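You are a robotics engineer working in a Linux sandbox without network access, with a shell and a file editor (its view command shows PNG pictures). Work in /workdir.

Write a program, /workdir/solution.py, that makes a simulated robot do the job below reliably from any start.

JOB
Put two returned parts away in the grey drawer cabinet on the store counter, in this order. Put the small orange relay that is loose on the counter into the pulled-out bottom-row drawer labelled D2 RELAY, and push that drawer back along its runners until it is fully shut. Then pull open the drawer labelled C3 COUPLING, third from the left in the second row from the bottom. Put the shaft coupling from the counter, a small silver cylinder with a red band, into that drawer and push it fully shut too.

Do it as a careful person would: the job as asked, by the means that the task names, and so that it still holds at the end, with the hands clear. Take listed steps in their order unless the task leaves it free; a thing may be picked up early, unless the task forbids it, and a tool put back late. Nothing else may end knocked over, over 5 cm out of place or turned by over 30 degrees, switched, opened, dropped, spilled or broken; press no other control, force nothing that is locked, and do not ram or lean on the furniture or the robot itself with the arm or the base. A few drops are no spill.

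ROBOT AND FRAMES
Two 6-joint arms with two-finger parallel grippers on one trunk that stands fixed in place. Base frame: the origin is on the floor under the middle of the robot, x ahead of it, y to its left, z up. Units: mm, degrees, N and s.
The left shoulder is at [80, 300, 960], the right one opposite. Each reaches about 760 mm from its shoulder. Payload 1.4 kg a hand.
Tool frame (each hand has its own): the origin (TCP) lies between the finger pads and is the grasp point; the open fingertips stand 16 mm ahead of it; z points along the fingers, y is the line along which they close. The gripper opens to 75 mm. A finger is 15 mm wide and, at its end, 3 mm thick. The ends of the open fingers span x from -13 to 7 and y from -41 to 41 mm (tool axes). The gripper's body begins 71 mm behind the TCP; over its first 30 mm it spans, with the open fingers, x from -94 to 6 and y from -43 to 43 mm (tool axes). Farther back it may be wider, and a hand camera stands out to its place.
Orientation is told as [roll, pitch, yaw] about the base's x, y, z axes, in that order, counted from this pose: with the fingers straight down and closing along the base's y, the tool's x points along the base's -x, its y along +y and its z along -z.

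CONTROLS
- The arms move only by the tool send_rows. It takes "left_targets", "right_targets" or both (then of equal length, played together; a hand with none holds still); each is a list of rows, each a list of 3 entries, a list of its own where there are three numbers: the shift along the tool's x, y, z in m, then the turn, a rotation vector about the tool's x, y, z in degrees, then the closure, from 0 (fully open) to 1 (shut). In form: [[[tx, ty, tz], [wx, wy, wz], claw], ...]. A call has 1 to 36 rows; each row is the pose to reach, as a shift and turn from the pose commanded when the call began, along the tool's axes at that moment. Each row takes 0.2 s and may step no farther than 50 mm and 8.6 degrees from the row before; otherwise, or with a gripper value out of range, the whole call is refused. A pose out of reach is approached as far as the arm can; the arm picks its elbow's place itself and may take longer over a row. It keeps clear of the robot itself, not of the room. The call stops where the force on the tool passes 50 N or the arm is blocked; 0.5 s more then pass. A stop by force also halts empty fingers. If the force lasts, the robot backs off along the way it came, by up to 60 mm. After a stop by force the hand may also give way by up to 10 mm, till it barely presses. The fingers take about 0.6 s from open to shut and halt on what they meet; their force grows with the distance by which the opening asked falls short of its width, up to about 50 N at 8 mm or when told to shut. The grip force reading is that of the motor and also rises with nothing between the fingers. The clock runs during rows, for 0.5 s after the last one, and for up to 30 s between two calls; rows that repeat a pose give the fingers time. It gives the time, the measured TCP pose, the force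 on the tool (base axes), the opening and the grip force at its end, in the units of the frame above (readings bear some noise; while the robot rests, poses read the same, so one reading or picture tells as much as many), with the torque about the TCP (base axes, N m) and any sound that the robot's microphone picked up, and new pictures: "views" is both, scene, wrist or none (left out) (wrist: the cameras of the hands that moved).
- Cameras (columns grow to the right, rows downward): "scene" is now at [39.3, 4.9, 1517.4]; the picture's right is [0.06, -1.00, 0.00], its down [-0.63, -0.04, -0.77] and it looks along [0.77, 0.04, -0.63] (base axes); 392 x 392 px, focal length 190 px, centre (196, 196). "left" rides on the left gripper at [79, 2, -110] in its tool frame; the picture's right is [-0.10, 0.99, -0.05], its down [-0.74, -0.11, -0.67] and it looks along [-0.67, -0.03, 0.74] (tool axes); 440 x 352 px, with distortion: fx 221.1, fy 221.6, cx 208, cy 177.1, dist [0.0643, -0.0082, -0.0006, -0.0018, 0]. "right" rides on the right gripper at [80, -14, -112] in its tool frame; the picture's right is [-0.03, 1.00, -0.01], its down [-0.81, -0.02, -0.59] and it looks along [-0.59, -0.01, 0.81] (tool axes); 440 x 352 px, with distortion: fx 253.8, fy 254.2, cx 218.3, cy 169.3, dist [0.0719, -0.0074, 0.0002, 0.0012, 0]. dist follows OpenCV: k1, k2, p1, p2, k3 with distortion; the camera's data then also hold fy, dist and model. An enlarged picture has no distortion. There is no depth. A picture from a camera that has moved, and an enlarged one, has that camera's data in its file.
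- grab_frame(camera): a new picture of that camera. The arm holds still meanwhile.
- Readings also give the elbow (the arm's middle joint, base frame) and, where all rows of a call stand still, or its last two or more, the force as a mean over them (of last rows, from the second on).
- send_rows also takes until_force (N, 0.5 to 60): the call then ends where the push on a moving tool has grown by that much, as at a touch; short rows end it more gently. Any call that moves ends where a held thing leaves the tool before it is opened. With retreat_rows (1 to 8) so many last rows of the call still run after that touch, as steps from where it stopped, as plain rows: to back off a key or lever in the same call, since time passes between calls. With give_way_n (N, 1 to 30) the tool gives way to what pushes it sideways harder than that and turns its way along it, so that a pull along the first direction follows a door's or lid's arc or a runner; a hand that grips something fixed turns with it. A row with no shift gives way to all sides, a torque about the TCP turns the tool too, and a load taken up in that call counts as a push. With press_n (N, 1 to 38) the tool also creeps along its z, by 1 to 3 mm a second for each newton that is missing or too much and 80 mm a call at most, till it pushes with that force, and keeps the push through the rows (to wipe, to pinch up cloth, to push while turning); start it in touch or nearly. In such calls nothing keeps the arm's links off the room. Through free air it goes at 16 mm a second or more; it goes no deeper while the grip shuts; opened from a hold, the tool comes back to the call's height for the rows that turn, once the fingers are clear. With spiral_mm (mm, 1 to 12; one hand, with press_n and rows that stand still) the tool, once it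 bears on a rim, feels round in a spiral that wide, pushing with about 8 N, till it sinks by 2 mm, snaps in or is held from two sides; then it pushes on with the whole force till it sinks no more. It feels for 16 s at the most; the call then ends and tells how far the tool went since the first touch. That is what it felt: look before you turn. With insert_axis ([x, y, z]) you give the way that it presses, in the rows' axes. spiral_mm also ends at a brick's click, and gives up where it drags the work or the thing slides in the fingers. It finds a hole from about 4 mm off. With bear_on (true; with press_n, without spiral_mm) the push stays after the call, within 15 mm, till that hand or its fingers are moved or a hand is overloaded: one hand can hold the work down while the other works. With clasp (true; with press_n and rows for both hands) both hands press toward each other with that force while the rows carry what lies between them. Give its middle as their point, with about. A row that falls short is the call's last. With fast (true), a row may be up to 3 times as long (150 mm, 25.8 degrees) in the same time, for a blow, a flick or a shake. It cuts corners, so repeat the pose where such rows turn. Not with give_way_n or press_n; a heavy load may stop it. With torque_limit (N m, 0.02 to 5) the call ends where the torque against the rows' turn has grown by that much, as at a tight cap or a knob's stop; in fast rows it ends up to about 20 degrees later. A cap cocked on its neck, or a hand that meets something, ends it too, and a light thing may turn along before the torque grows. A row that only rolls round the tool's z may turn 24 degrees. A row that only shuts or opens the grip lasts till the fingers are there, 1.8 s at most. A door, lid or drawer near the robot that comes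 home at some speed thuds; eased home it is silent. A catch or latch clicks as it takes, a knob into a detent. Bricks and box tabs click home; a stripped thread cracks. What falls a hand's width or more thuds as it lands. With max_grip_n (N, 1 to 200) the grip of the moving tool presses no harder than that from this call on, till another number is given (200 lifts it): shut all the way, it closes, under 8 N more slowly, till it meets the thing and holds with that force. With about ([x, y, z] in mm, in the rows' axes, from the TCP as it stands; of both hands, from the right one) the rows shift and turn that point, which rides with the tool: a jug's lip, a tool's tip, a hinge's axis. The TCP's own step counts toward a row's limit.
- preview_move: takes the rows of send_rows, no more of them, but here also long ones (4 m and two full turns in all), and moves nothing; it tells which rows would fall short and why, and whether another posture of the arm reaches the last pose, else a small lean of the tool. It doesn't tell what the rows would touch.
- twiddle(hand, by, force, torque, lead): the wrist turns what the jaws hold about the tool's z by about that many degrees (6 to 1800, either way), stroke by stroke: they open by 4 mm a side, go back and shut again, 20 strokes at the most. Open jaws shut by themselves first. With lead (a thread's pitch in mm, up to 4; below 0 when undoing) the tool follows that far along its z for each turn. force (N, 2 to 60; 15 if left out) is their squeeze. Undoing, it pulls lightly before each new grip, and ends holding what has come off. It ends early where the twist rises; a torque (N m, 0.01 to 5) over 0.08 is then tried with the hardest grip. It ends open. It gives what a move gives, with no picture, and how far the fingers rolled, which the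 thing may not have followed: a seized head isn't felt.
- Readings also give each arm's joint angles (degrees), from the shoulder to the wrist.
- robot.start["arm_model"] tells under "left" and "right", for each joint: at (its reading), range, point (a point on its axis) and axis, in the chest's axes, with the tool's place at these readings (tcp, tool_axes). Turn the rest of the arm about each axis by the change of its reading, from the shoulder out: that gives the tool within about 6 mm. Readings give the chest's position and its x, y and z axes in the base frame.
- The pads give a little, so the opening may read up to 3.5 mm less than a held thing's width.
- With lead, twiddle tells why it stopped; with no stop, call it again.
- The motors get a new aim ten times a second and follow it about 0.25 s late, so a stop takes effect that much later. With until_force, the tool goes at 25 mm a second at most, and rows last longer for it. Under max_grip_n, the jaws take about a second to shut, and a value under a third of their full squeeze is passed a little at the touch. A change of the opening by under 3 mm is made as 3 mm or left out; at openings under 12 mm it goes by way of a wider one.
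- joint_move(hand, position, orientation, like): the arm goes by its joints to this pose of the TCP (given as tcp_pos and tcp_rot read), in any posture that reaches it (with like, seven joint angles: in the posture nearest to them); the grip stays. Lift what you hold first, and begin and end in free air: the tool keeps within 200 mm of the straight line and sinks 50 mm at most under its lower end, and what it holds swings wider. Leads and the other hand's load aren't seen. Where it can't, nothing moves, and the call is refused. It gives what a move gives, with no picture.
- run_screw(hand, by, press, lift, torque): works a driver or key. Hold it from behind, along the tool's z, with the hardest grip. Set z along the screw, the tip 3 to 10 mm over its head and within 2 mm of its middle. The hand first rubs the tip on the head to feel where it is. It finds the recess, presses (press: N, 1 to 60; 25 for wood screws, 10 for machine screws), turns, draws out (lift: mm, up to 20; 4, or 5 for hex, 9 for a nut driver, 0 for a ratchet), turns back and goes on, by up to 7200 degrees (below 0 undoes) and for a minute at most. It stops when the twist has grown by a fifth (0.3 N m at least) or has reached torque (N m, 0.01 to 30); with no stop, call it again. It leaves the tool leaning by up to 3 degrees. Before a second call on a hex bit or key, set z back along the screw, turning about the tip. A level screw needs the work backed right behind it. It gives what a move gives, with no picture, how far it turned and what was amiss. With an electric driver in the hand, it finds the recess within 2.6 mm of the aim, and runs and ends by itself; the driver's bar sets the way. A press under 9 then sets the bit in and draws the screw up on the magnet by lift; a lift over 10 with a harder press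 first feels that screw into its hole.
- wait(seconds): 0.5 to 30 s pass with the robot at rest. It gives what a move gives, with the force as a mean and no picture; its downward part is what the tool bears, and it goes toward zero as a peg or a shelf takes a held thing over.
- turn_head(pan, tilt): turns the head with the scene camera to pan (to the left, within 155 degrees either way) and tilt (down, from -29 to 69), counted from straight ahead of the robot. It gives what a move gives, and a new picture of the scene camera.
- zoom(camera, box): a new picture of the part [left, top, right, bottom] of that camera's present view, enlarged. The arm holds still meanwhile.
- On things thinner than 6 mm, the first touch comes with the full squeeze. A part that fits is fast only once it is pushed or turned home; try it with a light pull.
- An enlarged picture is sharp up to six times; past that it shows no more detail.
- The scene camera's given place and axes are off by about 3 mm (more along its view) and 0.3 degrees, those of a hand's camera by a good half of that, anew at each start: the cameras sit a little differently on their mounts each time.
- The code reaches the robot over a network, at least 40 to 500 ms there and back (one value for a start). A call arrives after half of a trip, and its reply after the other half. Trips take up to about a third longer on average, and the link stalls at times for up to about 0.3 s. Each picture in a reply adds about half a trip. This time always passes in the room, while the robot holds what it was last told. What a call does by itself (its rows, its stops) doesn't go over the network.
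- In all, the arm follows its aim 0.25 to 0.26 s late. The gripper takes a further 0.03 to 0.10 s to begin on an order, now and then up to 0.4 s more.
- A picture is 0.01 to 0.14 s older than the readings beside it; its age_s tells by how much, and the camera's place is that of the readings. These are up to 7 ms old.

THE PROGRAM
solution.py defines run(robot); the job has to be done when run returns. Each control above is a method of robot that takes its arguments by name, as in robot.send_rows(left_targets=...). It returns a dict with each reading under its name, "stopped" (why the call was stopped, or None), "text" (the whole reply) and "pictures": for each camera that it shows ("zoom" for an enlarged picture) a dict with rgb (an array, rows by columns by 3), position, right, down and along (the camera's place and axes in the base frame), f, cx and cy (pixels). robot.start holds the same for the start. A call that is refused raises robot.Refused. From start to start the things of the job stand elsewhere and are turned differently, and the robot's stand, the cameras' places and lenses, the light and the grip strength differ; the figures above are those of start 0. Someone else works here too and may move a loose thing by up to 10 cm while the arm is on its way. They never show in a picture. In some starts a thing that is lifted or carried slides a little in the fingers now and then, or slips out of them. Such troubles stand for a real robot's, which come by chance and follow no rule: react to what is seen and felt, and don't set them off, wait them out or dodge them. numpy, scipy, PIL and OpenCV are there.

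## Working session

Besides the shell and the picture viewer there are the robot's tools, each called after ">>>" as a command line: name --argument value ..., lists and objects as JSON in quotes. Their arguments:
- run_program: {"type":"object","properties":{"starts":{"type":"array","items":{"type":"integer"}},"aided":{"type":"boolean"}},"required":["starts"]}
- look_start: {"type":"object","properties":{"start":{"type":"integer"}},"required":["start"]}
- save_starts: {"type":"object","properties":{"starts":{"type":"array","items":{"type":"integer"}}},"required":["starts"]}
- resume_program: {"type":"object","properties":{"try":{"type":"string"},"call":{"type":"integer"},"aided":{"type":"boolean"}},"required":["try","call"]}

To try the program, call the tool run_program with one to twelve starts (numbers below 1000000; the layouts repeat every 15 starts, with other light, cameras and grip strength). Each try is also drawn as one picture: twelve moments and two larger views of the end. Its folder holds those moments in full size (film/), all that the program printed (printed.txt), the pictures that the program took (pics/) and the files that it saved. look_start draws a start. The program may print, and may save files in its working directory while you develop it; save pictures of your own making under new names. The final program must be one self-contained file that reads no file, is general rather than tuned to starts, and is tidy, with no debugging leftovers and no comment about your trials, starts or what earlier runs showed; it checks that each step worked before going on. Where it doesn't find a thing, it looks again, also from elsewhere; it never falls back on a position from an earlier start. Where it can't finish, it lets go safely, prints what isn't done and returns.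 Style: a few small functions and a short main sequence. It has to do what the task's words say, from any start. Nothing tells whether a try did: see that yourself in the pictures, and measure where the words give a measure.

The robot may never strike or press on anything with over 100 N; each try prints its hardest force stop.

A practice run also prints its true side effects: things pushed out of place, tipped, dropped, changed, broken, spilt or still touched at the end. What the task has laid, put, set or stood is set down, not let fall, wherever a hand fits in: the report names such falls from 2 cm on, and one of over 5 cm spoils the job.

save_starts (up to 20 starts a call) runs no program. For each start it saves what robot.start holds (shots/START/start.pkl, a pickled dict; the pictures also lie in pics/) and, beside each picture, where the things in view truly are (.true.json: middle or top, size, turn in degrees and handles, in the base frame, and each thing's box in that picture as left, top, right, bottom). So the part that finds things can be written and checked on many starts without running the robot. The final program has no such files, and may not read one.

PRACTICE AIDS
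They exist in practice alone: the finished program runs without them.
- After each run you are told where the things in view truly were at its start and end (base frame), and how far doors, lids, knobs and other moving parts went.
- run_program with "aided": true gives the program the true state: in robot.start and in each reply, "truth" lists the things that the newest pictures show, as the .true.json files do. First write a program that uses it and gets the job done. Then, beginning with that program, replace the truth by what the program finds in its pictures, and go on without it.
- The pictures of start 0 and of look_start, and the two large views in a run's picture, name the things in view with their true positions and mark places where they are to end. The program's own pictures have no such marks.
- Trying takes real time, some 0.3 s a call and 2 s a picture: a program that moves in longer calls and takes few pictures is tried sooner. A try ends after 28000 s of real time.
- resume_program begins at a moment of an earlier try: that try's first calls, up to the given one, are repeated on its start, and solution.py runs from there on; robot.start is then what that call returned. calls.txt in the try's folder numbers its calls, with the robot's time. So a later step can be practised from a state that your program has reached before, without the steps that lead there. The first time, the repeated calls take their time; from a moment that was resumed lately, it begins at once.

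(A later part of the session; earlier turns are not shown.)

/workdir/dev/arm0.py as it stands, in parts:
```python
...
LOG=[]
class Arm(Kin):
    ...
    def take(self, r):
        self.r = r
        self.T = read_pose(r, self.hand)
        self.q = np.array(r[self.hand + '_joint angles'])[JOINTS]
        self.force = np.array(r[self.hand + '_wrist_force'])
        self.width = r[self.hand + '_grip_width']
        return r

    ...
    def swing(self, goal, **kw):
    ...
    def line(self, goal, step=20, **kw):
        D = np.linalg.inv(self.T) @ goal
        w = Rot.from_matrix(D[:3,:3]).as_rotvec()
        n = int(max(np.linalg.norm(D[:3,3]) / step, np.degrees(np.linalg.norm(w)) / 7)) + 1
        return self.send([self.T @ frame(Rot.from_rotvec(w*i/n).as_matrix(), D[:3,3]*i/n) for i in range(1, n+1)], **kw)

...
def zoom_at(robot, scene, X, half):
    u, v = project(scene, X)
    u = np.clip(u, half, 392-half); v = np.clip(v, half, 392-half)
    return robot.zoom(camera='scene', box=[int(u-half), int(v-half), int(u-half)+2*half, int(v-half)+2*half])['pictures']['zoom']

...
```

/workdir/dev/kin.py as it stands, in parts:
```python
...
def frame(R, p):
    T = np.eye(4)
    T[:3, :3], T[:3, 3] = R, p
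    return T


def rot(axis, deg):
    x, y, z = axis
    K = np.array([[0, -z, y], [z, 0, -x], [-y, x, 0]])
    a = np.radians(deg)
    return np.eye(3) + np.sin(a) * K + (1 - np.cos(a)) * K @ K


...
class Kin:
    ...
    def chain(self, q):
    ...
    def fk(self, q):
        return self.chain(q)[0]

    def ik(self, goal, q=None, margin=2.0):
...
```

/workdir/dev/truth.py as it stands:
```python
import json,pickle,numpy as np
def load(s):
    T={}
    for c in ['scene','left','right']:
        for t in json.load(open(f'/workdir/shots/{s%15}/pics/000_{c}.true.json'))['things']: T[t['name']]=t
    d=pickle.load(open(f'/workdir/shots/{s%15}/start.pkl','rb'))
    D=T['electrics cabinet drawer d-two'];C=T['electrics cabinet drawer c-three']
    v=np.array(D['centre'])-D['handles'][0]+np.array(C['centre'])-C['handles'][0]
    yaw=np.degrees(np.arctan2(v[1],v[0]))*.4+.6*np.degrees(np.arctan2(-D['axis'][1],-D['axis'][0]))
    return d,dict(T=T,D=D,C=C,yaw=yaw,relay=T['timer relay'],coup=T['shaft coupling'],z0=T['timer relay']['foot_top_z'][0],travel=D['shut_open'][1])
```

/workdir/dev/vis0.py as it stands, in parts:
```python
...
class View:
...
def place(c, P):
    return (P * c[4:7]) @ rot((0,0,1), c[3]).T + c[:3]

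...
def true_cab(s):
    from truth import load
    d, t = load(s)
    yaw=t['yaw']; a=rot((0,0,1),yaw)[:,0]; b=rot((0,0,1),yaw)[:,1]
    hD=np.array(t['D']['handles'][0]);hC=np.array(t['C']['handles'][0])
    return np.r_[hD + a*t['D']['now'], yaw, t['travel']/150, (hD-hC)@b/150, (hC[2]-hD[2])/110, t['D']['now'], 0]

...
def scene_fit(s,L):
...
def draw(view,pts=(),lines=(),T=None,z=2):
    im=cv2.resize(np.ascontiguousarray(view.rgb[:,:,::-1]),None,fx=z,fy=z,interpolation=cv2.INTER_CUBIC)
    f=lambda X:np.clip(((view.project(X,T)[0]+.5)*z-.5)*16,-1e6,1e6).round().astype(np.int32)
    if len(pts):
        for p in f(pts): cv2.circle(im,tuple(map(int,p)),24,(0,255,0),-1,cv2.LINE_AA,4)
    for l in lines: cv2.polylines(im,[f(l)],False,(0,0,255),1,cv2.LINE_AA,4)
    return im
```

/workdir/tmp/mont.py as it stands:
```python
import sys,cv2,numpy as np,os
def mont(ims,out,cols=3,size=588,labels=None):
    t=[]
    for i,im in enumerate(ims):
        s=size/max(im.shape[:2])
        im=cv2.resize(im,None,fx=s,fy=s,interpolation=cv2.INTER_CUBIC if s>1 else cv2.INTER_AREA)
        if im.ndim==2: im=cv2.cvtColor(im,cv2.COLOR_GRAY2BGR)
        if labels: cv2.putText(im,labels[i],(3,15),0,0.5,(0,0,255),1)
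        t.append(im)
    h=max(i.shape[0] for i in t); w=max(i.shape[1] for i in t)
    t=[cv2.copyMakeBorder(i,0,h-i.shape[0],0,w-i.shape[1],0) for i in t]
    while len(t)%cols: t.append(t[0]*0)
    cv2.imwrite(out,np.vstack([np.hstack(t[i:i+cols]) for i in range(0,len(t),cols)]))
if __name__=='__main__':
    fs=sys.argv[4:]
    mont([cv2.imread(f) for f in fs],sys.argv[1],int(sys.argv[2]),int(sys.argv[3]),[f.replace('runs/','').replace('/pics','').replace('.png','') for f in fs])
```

View /workdir/tmp/a.png

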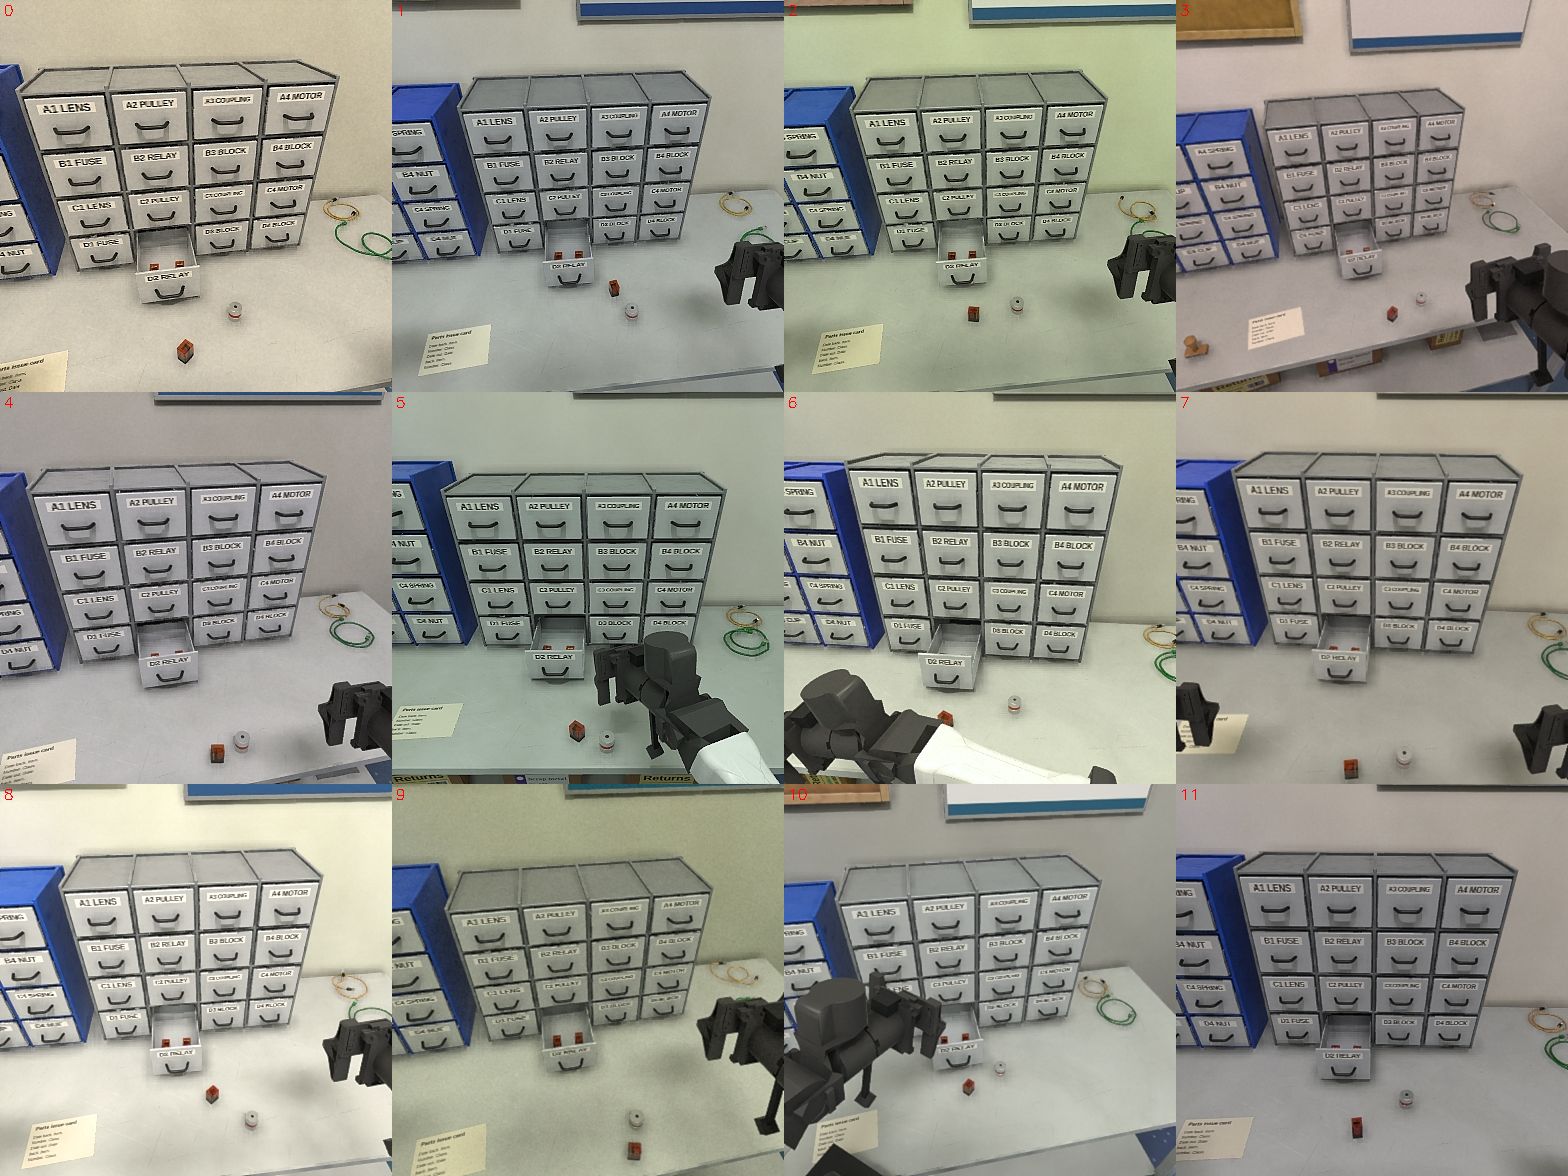

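View /workdir/tmp/b.png

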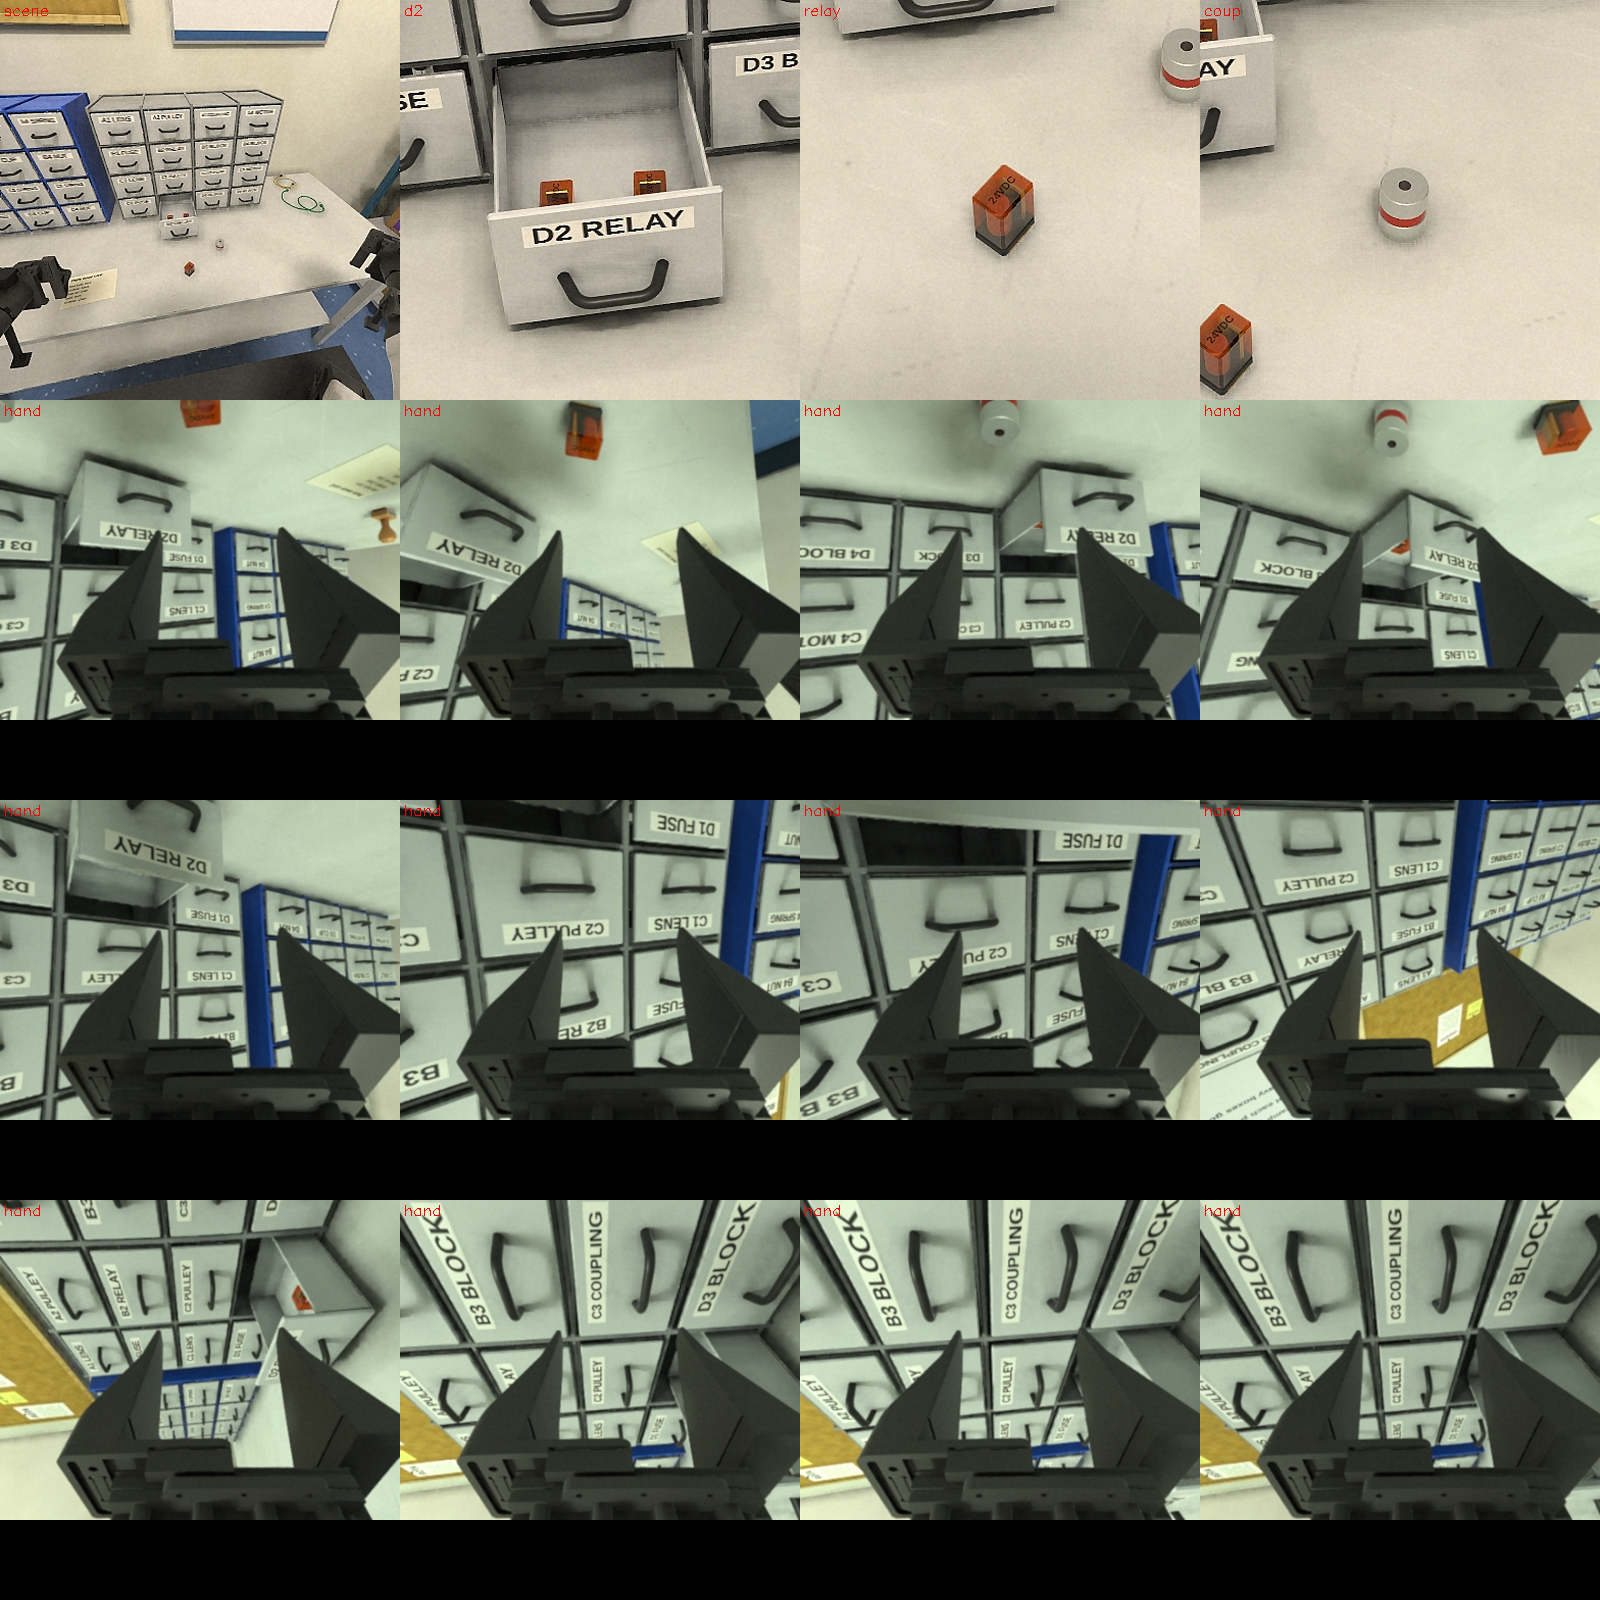

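```bash
cd /workdir && cat > tmp/g1.py <<'E'
import sys; sys.path[:0]=['dev','tmp']
from vis0 import *
from mont import mont
from truth import load
np.set_printoptions(precision=2,suppress=True,linewidth=150)
d,_=load(0)
for h in ('left','right'):
    K=Kin(d,h); T,p,a=K.chain(np.array([0,0,90,0,90,0.])); print(h,K.lo,K.hi); print(np.c_[p,a]); print(T[:3])
d,_=load(3);K=Kin(d,'right'); T,p,a=K.chain(np.array([0,0,90,0,90,0.])); print(np.c_[p,a]); print(T[:3])
ims=[]
def rect(u0,u1,v0,v1,w0,w1):
    if u0==u1: return np.array([[u0,v0,w0],[u0,v1,w0],[u0,v1,w1],[u0,v0,w1],[u0,v0,w0]],float)
    return np.array([[u0,v0,w0],[u1,v0,w0],[u1,v1,w1],[u0,v1,w1],[u0,v0,w0]],float)
def model(c):
    o=np.array([c[7]/c[4],0,0])
    return [place(c,r-o) for r in (rect(27,27,-70,70,-42,53),rect(31,165,-63,63,18,18),rect(31,165,-63,63,-37.5,-37.5))]
for s in range(12):
    L=pickle.load(open(f'runs/006_start{s}/log.pkl','rb'))['log']
    c=true_cab(s)
    for t in L[0]['truth']:
        if 'plug' in t['name']:
            print(s,((np.array(t['centre'])-c[:3])@rot((0,0,1),c[3])+[c[7],0,0])/c[4:7],t['size'],round(t['yaw']-c[3]),(t['foot_top_z'][0]-c[2])/c[6],c[4:7])
    if s in (0,3,8,9):
        c,V=scene_fit(s,L); ims.append(draw(V[-1],lines=model(c)))
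c,keep=pickle.load(open('tmp/keep.pkl','rb'))
for hv,T,zv,tt in keep[:2]: ims.append(draw(hv,lines=model(c),T=T))
mont(ims,'tmp/a.png',3,640)
E
python3 tmp/g1.py
```

```text
left [-148.  -88.    2.  -88.    2. -118.] [173. 118. 175.  88. 178. 118.]
[[  60.    300.    919.      0.      0.     -1.  ]
 [  80.    299.93  959.9    -0.      1.      0.  ]
 [  80.04  299.96 1223.91   -0.      1.     -0.  ]
 [ 325.02  299.95 1283.86   -0.      1.     -0.  ]
 [ 398.96  300.02 1323.4    -0.     -0.      1.  ]
 [ 434.32  300.01 1283.88   -1.     -0.     -0.  ]]
[[   0.     -0.      1.    565.27]
 [  -0.      1.      0.    300.05]
 [  -1.     -0.      0.   1239.92]]
right [-148.  -88.    2.  -88.    2. -118.] [173. 118. 175.  88. 178. 118.]
[[  60.   -300.    919.      0.      0.      1.  ]
 [  80.04 -299.96  959.9     0.      1.      0.  ]
 [  79.95 -299.95 1223.87    0.      1.      0.  ]
 [ 324.98 -300.01 1283.93    0.      1.     -0.  ]
 [ 399.04 -299.99 1323.45   -0.      0.     -1.  ]
 [ 434.28 -300.   1283.96    1.     -0.     -0.  ]]
[[  -0.      0.      1.    565.32]
 [  -0.      1.     -0.   -299.99]
 [  -1.     -0.     -0.   1239.93]]
[[  60.1  -300.    919.      0.      0.      1.  ]
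 [  80.1  -300.    959.9     0.      1.      0.  ]
 [  80.1  -299.97 1223.89    0.      1.      0.  ]
 [ 325.05 -299.95 1283.89    0.      1.     -0.  ]
 [ 399.01 -300.05 1323.39   -0.      0.     -1.  ]
 [ 434.35 -300.02 1283.95    1.     -0.      0.  ]]
[[  -0.      0.      1.    565.38]
 [  -0.      1.     -0.   -300.05]
 [  -1.     -0.     -0.   1239.92]]
0 [102.9   29.75 -18.33] [30.0, 23.0, 40.0] -4 -37.63157894736842 [1.04 1.1  1.04]
```

View /workdir/tmp/a.png

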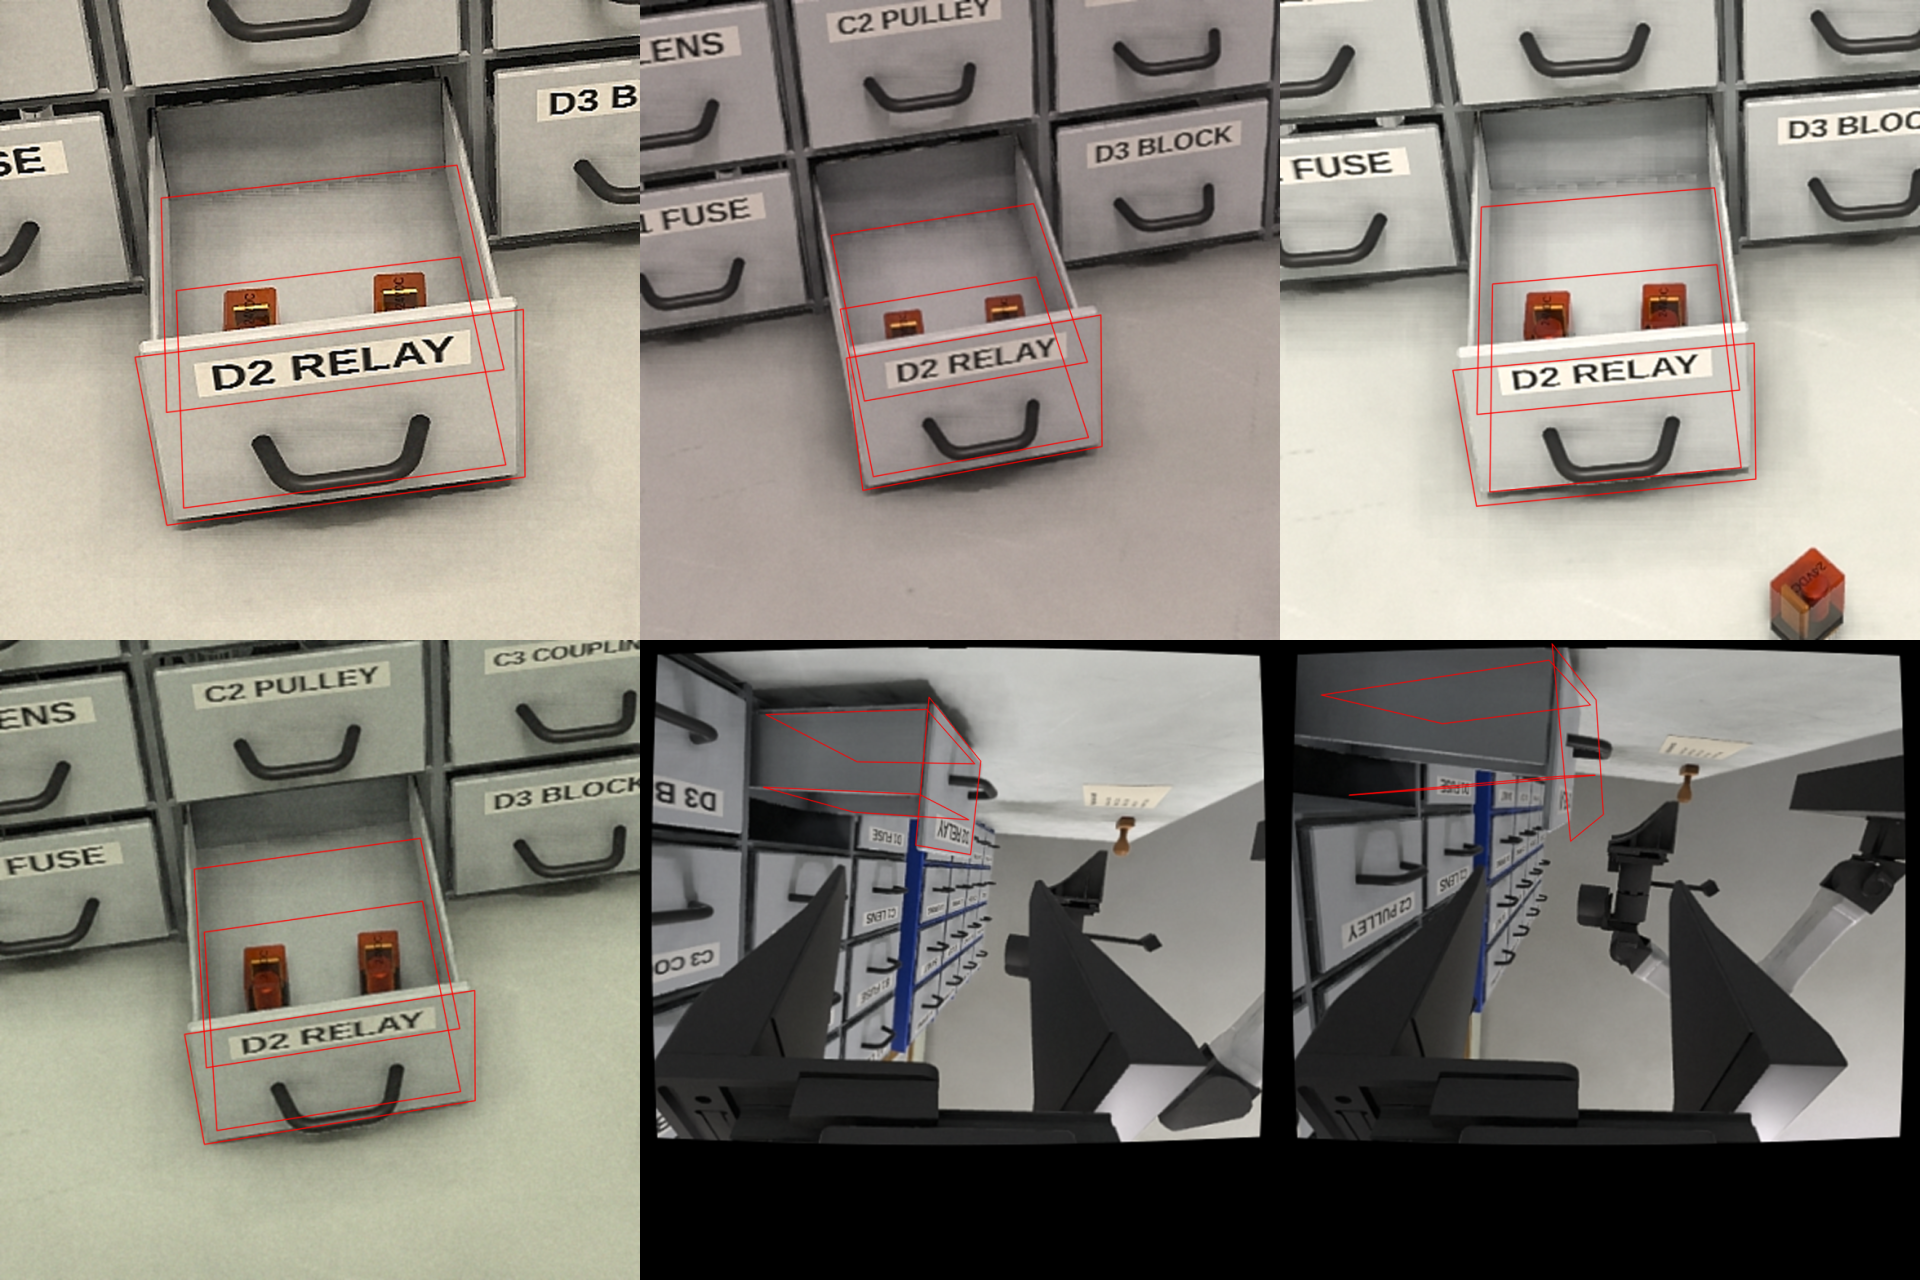

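```bash
cd /workdir && cat > dev/ex3.py <<'E'

def run(robot):
    import builtins
    out=print
    globals()['print']=lambda *a,**k:None
    A = Arm(robot,'right')
    cmd=[A.T.copy(),A.q.copy()]
    def go(q,n=None,tag=''):
        q=np.array(q,float)
        n=n or int(np.abs(q-cmd[1]).sum()/4)+1
        rows=[]
        for i in range(1,n+1):
            P=A.fk(cmd[1]+(q-cmd[1])*i/n); D=np.linalg.inv(cmd[0])@P
            rows.append([(D[:3, 3] / 1000).tolist(), Rot.from_matrix(D[:3, :3]).as_rotvec(degrees=True).tolist(), 0])
        r=A.take(robot.send_rows(right_targets=rows))
        cmd[:]=P,q
        LOG.append((tag,q,A.q,A.force,r['stopped'],r['t']))
    go([A.q[0],-10,80,70,90,0],30)
    go([-40,0,80,60,90,0],20)
    base=np.array([-40,25,65,35,90,0.])
    go(base,20)
    for j in range(6):
        for d in (1,2,3,4,5,6,5,4,3,2,1,0):
            q=base.copy(); q[j]+=d*(0.6 if j<3 else 1); go(q,1,j)
    for d in (8,0,8,0):
        for n in (20,):
            go(base+d*np.array([1,-1,-1,1,1,1]),n,'slow')
    for d in (8,0,8,0):
        go(base+d*np.array([1,-1,-1,1,1,1]),5,'fast')
        go(cmd[1],5,'stay')
    pickle.dump(LOG,open('log.pkl','wb'))
E
cat dev/kin.py dev/arm0.py dev/ex3.py > solution.py
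```

```text
(no output)
```

>>> run_program --starts '[3,7]' --aided true

```text
start 3: the program ran to its end; ended at 134 s after 87 calls; force stops 0; side effects: none; picture: runs/007_start3/film.png
truly, at the start (base frame, mm): timer relay middle [540.0, -190.0, 803.0], turned -53.0 degrees; electrics cabinet drawer d-two middle [770.0, -148.0, 828.0], slid to 145.5 (shut 0.0, open 146.0); electrics cabinet drawer c-three middle [910.0, -288.0, 935.0], slid to 0.0 (shut 0.0, open 146.0); shaft coupling middle [566.0, -283.0, 801.0], turned 14.0 degrees; pre-inked stamp middle [577.0, 302.0, 817.0], turned -92.0 degrees; issue card middle [599.0, 115.0, 785.0], turned -88.0 degrees
truly, at the end (base frame, mm): timer relay middle [540.0, -190.0, 803.0], turned -53.0 degrees; electrics cabinet drawer d-two middle [770.0, -148.0, 828.0], slid to 145.5 (shut 0.0, open 146.0); electrics cabinet drawer c-three middle [910.0, -288.0, 935.0], slid to 0.0 (shut 0.0, open 146.0); shaft coupling middle [566.0, -283.0, 801.0], turned 14.0 degrees; pre-inked stamp middle [577.0, 302.0, 817.0], turned -92.0 degrees; issue card middle [599.0, 115.0, 785.0], turned -88.0 degrees; camera cable plug middle [784.0, -756.0, 790.0], turned -49.0 degrees
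truly, parts that move: electrics cabinet drawer d-two slides from 0 (shut) to 146 (open) mm: 145.5 at the start, 145.5 to 145.5 on the way, 145.5 at the end; electrics cabinet drawer c-three slides from 0 (shut) to 146 (open) mm: 0 at the start, 0 to 0 on the way, 0 at the end

start 7: the program ran to its end; ended at 118 s after 87 calls; force stops 0; side effects: none; picture: runs/007_start7/film.png
truly, at the start (base frame, mm): timer relay middle [367.0, 61.0, 889.0], turned -82.0 degrees; electrics cabinet drawer d-two middle [680.0, 112.0, 917.0], slid to 138.8 (shut 0.0, open 147.0); electrics cabinet drawer c-three middle [816.0, -40.0, 1036.0], slid to 0.0 (shut 0.0, open 147.0); shaft coupling middle [399.0, -48.0, 888.0], turned -19.0 degrees; issue card middle [445.0, 401.0, 870.0], turned -87.0 degrees
truly, at the end (base frame, mm): timer relay middle [367.0, 61.0, 889.0], turned -82.0 degrees; electrics cabinet drawer d-two middle [680.0, 112.0, 917.0], slid to 138.8 (shut 0.0, open 147.0); electrics cabinet drawer c-three middle [816.0, -40.0, 1036.0], slid to 0.0 (shut 0.0, open 147.0); shaft coupling middle [399.0, -48.0, 888.0], turned -19.0 degrees; issue card middle [445.0, 401.0, 870.0], turned -87.0 degrees; camera cable plug middle [694.0, -569.0, 875.0], turned -48.0 degrees; camera cable middle [720.0, -520.0, 873.0]; camera cable plug middle [806.0, -548.0, 875.0], turned -71.0 degrees; sensor lead plug middle [866.0, -565.0, 875.0], turned -47.0 degrees
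truly, parts that move: electrics cabinet drawer d-two slides from 0 (shut) to 147 (open) mm: 138.8 at the start, 138.8 to 138.8 on the way, 138.8 at the end; electrics cabinet drawer c-three slides from 0 (shut) to 147 (open) mm: 0 at the start, 0 to 0 on the way, 0 at the end
```

```bash
cd /workdir && python3 - <<'E'
import pickle,numpy as np
np.set_printoptions(precision=1,suppress=True,linewidth=150)
for s in (3,7):
    L=pickle.load(open(f'runs/007_start{s}/log.pkl','rb'))
    base=L[2][1]
    for e in L[:3]: print(e[2]-e[1])
    for j in range(6):
        print(j,np.array([e[2][j]-base[j] for e in L if e[0]==j]))
    for e in L[-12:]: print(e[0],e[1][0],e[2]-e[1],e[3])
E
```

```text
[ 0.   0.3  0.5 -0.2  0.  -0.1]
[ 0.  -0.5  0.   0.1 -0.1 -0.1]
[ 0.1 -0.6  0.3  0.8  0.   0. ]
0 [0.4 1.1 1.7 2.3 3.  3.5 3.2 2.5 1.9 1.3 0.7 0.2]
1 [0.1 0.9 1.4 1.7 2.1 2.6 3.2 3.3 3.  2.  1.9 1. ]
2 [0.5 0.8 1.6 2.2 2.8 3.  3.  2.6 2.  0.7 0.5 0.4]
3 [0.5 1.7 2.2 3.6 4.5 5.2 5.2 4.  2.6 2.6 1.8 0.3]
4 [1.1 1.6 2.5 3.8 4.7 5.6 5.2 4.2 3.3 2.1 1.2 0.2]
5 [0.9 1.7 2.6 3.9 4.7 5.5 5.3 4.4 3.5 2.5 1.6 0.5]
slow -32.0 [-0.3  0.8  0.   0.  -0.4 -0.4] [ 4.8 -3.8  2.8]
slow -40.0 [ 0.2 -0.8  0.4 -0.4  0.3  0.2] [-5.6  6.4 -3.7]
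slow -32.0 [-0.4  0.7  0.5 -0.3 -0.5 -0.4] [-3.7  0.8 -6.2]
slow -40.0 [ 0.2 -0.8  0.1  0.   0.4  0.5] [ 1.4 -0.5  2.5]
fast -32.0 [-0.1  0.2  1.1 -0.9  0.  -0.3] [ 4. -3.  2.]
stay -32.0 [-0.1  0.2  1.1 -1.   0.  -0.3] [ 1.2 -1.5  0.5]
fast -40.0 [ 0.2 -0.6 -0.4  0.5  0.2  0.2] [0.1 0.1 2.8]
stay -40.0 [ 0.2 -0.6 -0.4  0.5  0.2  0.2] [0.8 0.8 2.4]
fast -32.0 [-0.1  0.6  0.8 -0.8  0.  -0.3] [-4.3  2.8 -5.8]
stay -32.0 [ 0.   0.6  0.7 -0.6  0.  -0.3] [ 0.4 -0.1 -2.9]
fast -40.0 [ 0.2 -0.8  0.2 -0.1  0.4  0.1] [ 2.2 -2.6  3.8]
stay -40.0 [ 0.2 -0.8  0.2  0.   0.4  0.1] [0.9 0.1 2. ]
[-0.1  0.   0.9 -0.6  0.   0.4]
[ 0.  -0.4  0.2  0.5 -0.1 -0.2]
[-0.1 -0.5  0.5  0.4  0.  -0.2]
0 [0.3 1.  1.6 2.2 2.8 3.4 3.3 2.6 2.  1.3 0.7 0.1]
1 [-0.1  0.8  1.1  1.9  2.2  2.9  3.   2.9  2.8  2.2  1.7  1.1]
2 [0.5 1.3 1.7 2.7 2.9 3.1 2.9 2.4 2.1 1.5 0.7 0.6]
3 [0.7 2.2 2.9 3.4 5.  5.7 5.3 4.3 3.6 2.3 1.4 0.5]
4 [0.5 1.5 2.6 3.5 4.5 5.7 5.3 4.4 3.1 2.1 1.6 0.4]
5 [0.9 1.6 2.5 4.  4.7 5.7 5.4 4.5 3.4 2.6 1.4 0.3]
slow -32.0 [-0.3  0.7  0.5 -0.5 -0.2 -0.2] [-0.8  0.  -2.3]
slow -40.0 [ 0.  -0.4 -0.2  0.1  0.   0.3] [-3.8  3.  -2.2]
slow -32.0 [-0.3  0.9  0.1 -0.2 -0.3 -0.2] [-1.2 -0.3 -2.3]
slow -40.0 [ 0.2 -0.3 -0.6  0.5  0.3  0.3] [-2.6  1.5  0.5]
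fast -32.0 [-0.4  0.4  0.8 -0.6 -0.6 -0.4] [ 3.5 -3.3  2.6]
stay -32.0 [-0.4  0.4  0.8 -0.6 -0.6 -0.4] [ 2.  -2.4  1.2]
fast -40.0 [ 0.3 -0.2 -0.9  0.8  0.5  0.5] [0.9 0.5 0.4]
stay -40.0 [ 0.3 -0.1 -0.9  0.8  0.4  0.5] [-1.6  0.9  0.6]
fast -32.0 [-0.3  1.  -0.2  0.  -0.3 -0.3] [ 6.7 -3.6  5. ]
stay -32.0 [-0.3  0.9 -0.2  0.  -0.2 -0.3] [ 3.8 -2.8  2.9]
fast -40.0 [ 0.2 -0.8  0.2  0.1  0.3  0.6] [1.8 0.  3.7]
stay -40.0 [ 0.3 -0.8  0.2  0.1  0.3  0.6] [0.7 0.  1.1]
```

```bash
cd /workdir && cat > dev/ex4.py <<'E'

def run(robot):
    globals()['print']=lambda *a,**k:None
    A = Arm(robot,'right'); B=Arm(robot,'left')
    B.swing(B.fk(np.array([-60,-10,80,70,90,0.])))
    A.swing(A.fk(np.array([A.q[0],-10,80,70,90,0.])))
    scene=robot.turn_head(pan=0,tilt=15)['pictures']['scene']
    eye=np.array(scene['position'])
    mid=np.array([360,-60,1420.])
    d=mid-eye; d/=np.linalg.norm(d)
    z=np.cross([0,0,1.],d); z/=np.linalg.norm(z)
    for tag,ang,claw in (('side',0,1),('top',90,1),('top',90,.55),('obl',45,.55),('bottom',-90,.55),('obl2',-45,0)):
        y=-d; x=np.cross(y,z)
        R=np.array([x,y,z]).T@rot((0,0,1),ang)
        G=frame(R,mid-R@[-44,0,-35])
        A.claw=claw
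        if A.ik(G) is None: continue
        A.swing(G); A.line(G); A.line(G)
        LOG.append(dict(tag=tag,T=A.T,w=A.width,pic=zoom_at(robot,scene,mid,40),wide=zoom_at(robot,scene,mid-R[:,2]*90,110)))
    pickle.dump(LOG,open('log.pkl','wb'))
E
cat dev/kin.py dev/arm0.py dev/ex4.py > solution.py
```

```text
(no output)
```

>>> run_program --starts '[8]' --aided true

```text
start 8: the program ran to its end; ended at 40 s after 33 calls; force stops 0; side effects: none; picture: runs/008_start8/film.png
truly, at the start (base frame, mm): timer relay middle [460.0, -109.0, 830.0], turned 122.0 degrees; electrics cabinet drawer d-two middle [608.0, -40.0, 856.0], slid to 141.4 (shut 0.0, open 141.0); electrics cabinet drawer c-three middle [739.0, -188.0, 967.0], slid to 0.0 (shut 0.0, open 141.0); shaft coupling middle [380.0, -183.0, 831.0], turned 4.0 degrees; issue card middle [425.0, 237.0, 812.0], turned -90.0 degrees; pre-inked stamp middle [412.0, 430.0, 846.0], turned -94.0 degrees; electrics cabinet drawer d-four middle [729.0, -325.0, 856.0], slid to 0.0 (shut 0.0, open 141.0); electrics cabinet drawer c-four middle [729.0, -325.0, 967.0], slid to 0.0 (shut 0.0, open 141.0); electrics cabinet drawer d-three middle [739.0, -188.0, 856.0], slid to 0.0 (shut 0.0, open 141.0); plug-in relay middle [612.0, -13.0, 850.0], turned -8.0 degrees; fittings cabinet drawer d-four middle [772.0, 283.0, 854.0], slid to 0.0 (shut 0.0, open 144.0); fittings cabinet drawer c-four middle [772.0, 283.0, 959.0], slid to 0.0 (shut 0.0, open 144.0); electrics cabinet drawer b-four middle [729.0, -325.0, 1079.0], slid to 0.0 (shut 0.0, open 141.0); fittings cabinet drawer d-three middle [783.0, 426.0, 854.0], slid to 0.0 (shut 0.0, open 144.0); electrics cabinet drawer b-three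 middle [739.0, -188.0, 1079.0], slid to 0.0 (shut 0.0, open 141.0); fittings cabinet drawer c-three middle [783.0, 426.0, 959.0], slid to 0.0 (shut 0.0, open 144.0)
truly, at the end (base frame, mm): timer relay middle [460.0, -109.0, 830.0], turned 122.0 degrees; electrics cabinet drawer d-two middle [608.0, -40.0, 856.0], slid to 141.4 (shut 0.0, open 141.0); electrics cabinet drawer c-three middle [739.0, -188.0, 967.0], slid to 0.0 (shut 0.0, open 141.0); pre-inked stamp middle [412.0, 430.0, 846.0], turned -94.0 degrees; electrics cabinet drawer a-two middle [749.0, -51.0, 1190.0], slid to 0.0 (shut 0.0, open 141.0); electrics cabinet drawer a-three middle [739.0, -188.0, 1190.0], slid to 0.0 (shut 0.0, open 141.0)
truly, parts that move: electrics cabinet drawer d-two slides from 0 (shut) to 141 (open) mm: 141.4 at the start, 141.4 to 141.4 on the way, 141.4 at the end; electrics cabinet drawer c-three slides from 0 (shut) to 141 (open) mm: 0 at the start, 0 to 0 on the way, 0 at the end; electrics cabinet drawer d-four slides from 0 (shut) to 141 (open) mm: 0 at the start, 0 to 0 on the way, 0 at the end; electrics cabinet drawer c-four slides from 0 (shut) to 141 (open) mm: 0 at the start, 0 to 0 on the way, 0 at the end; electrics cabinet drawer d-three slides from 0 (shut) to 141 (open) mm: 0 at the start, 0 to 0 on the way, 0 at the end; fittings cabinet drawer d-four slides from 0 (shut) to 144 (open) mm: 0 at the start, 0 to 0 on the way, 0 at the end; fittings cabinet drawer c-four slides from 0 (shut) to 144 (open) mm: 0 at the start, 0 to 0 on the way, 0 at the end; electrics cabinet drawer b-four slides from 0 (shut) to 141 (open) mm: 0 at the start, 0 to 0 on the way, 0 at the end
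```

```bash
cd /workdir && cat > tmp/g2.py <<'E'
import sys; sys.path[:0]=['dev','tmp']
from vis0 import *
from mont import mont
L=pickle.load(open('runs/008_start8/log.pkl','rb'))
ims=[]
for e in L:
    v=View(e['pic']); v.rgb=(255*(v.rgb/255.)**0.55).astype(np.uint8)
    ims.append(draw(v,pts=[e['T'][:3,3]]))
    print(e['tag'],e['w'],(np.linalg.inv(e['T'])@v.T)[:3,3].round(),v.f)
mont(ims,'tmp/a.png',3,588,[e['tag'] for e in L])
E
python3 tmp/g2.py
```

```text
side 0.0 [-43. 347. -34.] [897.9 897.9]
top 0.0 [302.  -1. -35.] [897.9 897.9]
top 34.0 [299.   0. -33.] [897.9 897.9]
obl 34.0 [201. 245. -35.] [897.9 897.9]
bottom 34.0 [-391.   -1.  -35.] [897.9 897.9]
obl2 75.0 [-288.  243.  -35.] [897.9 897.9]
```

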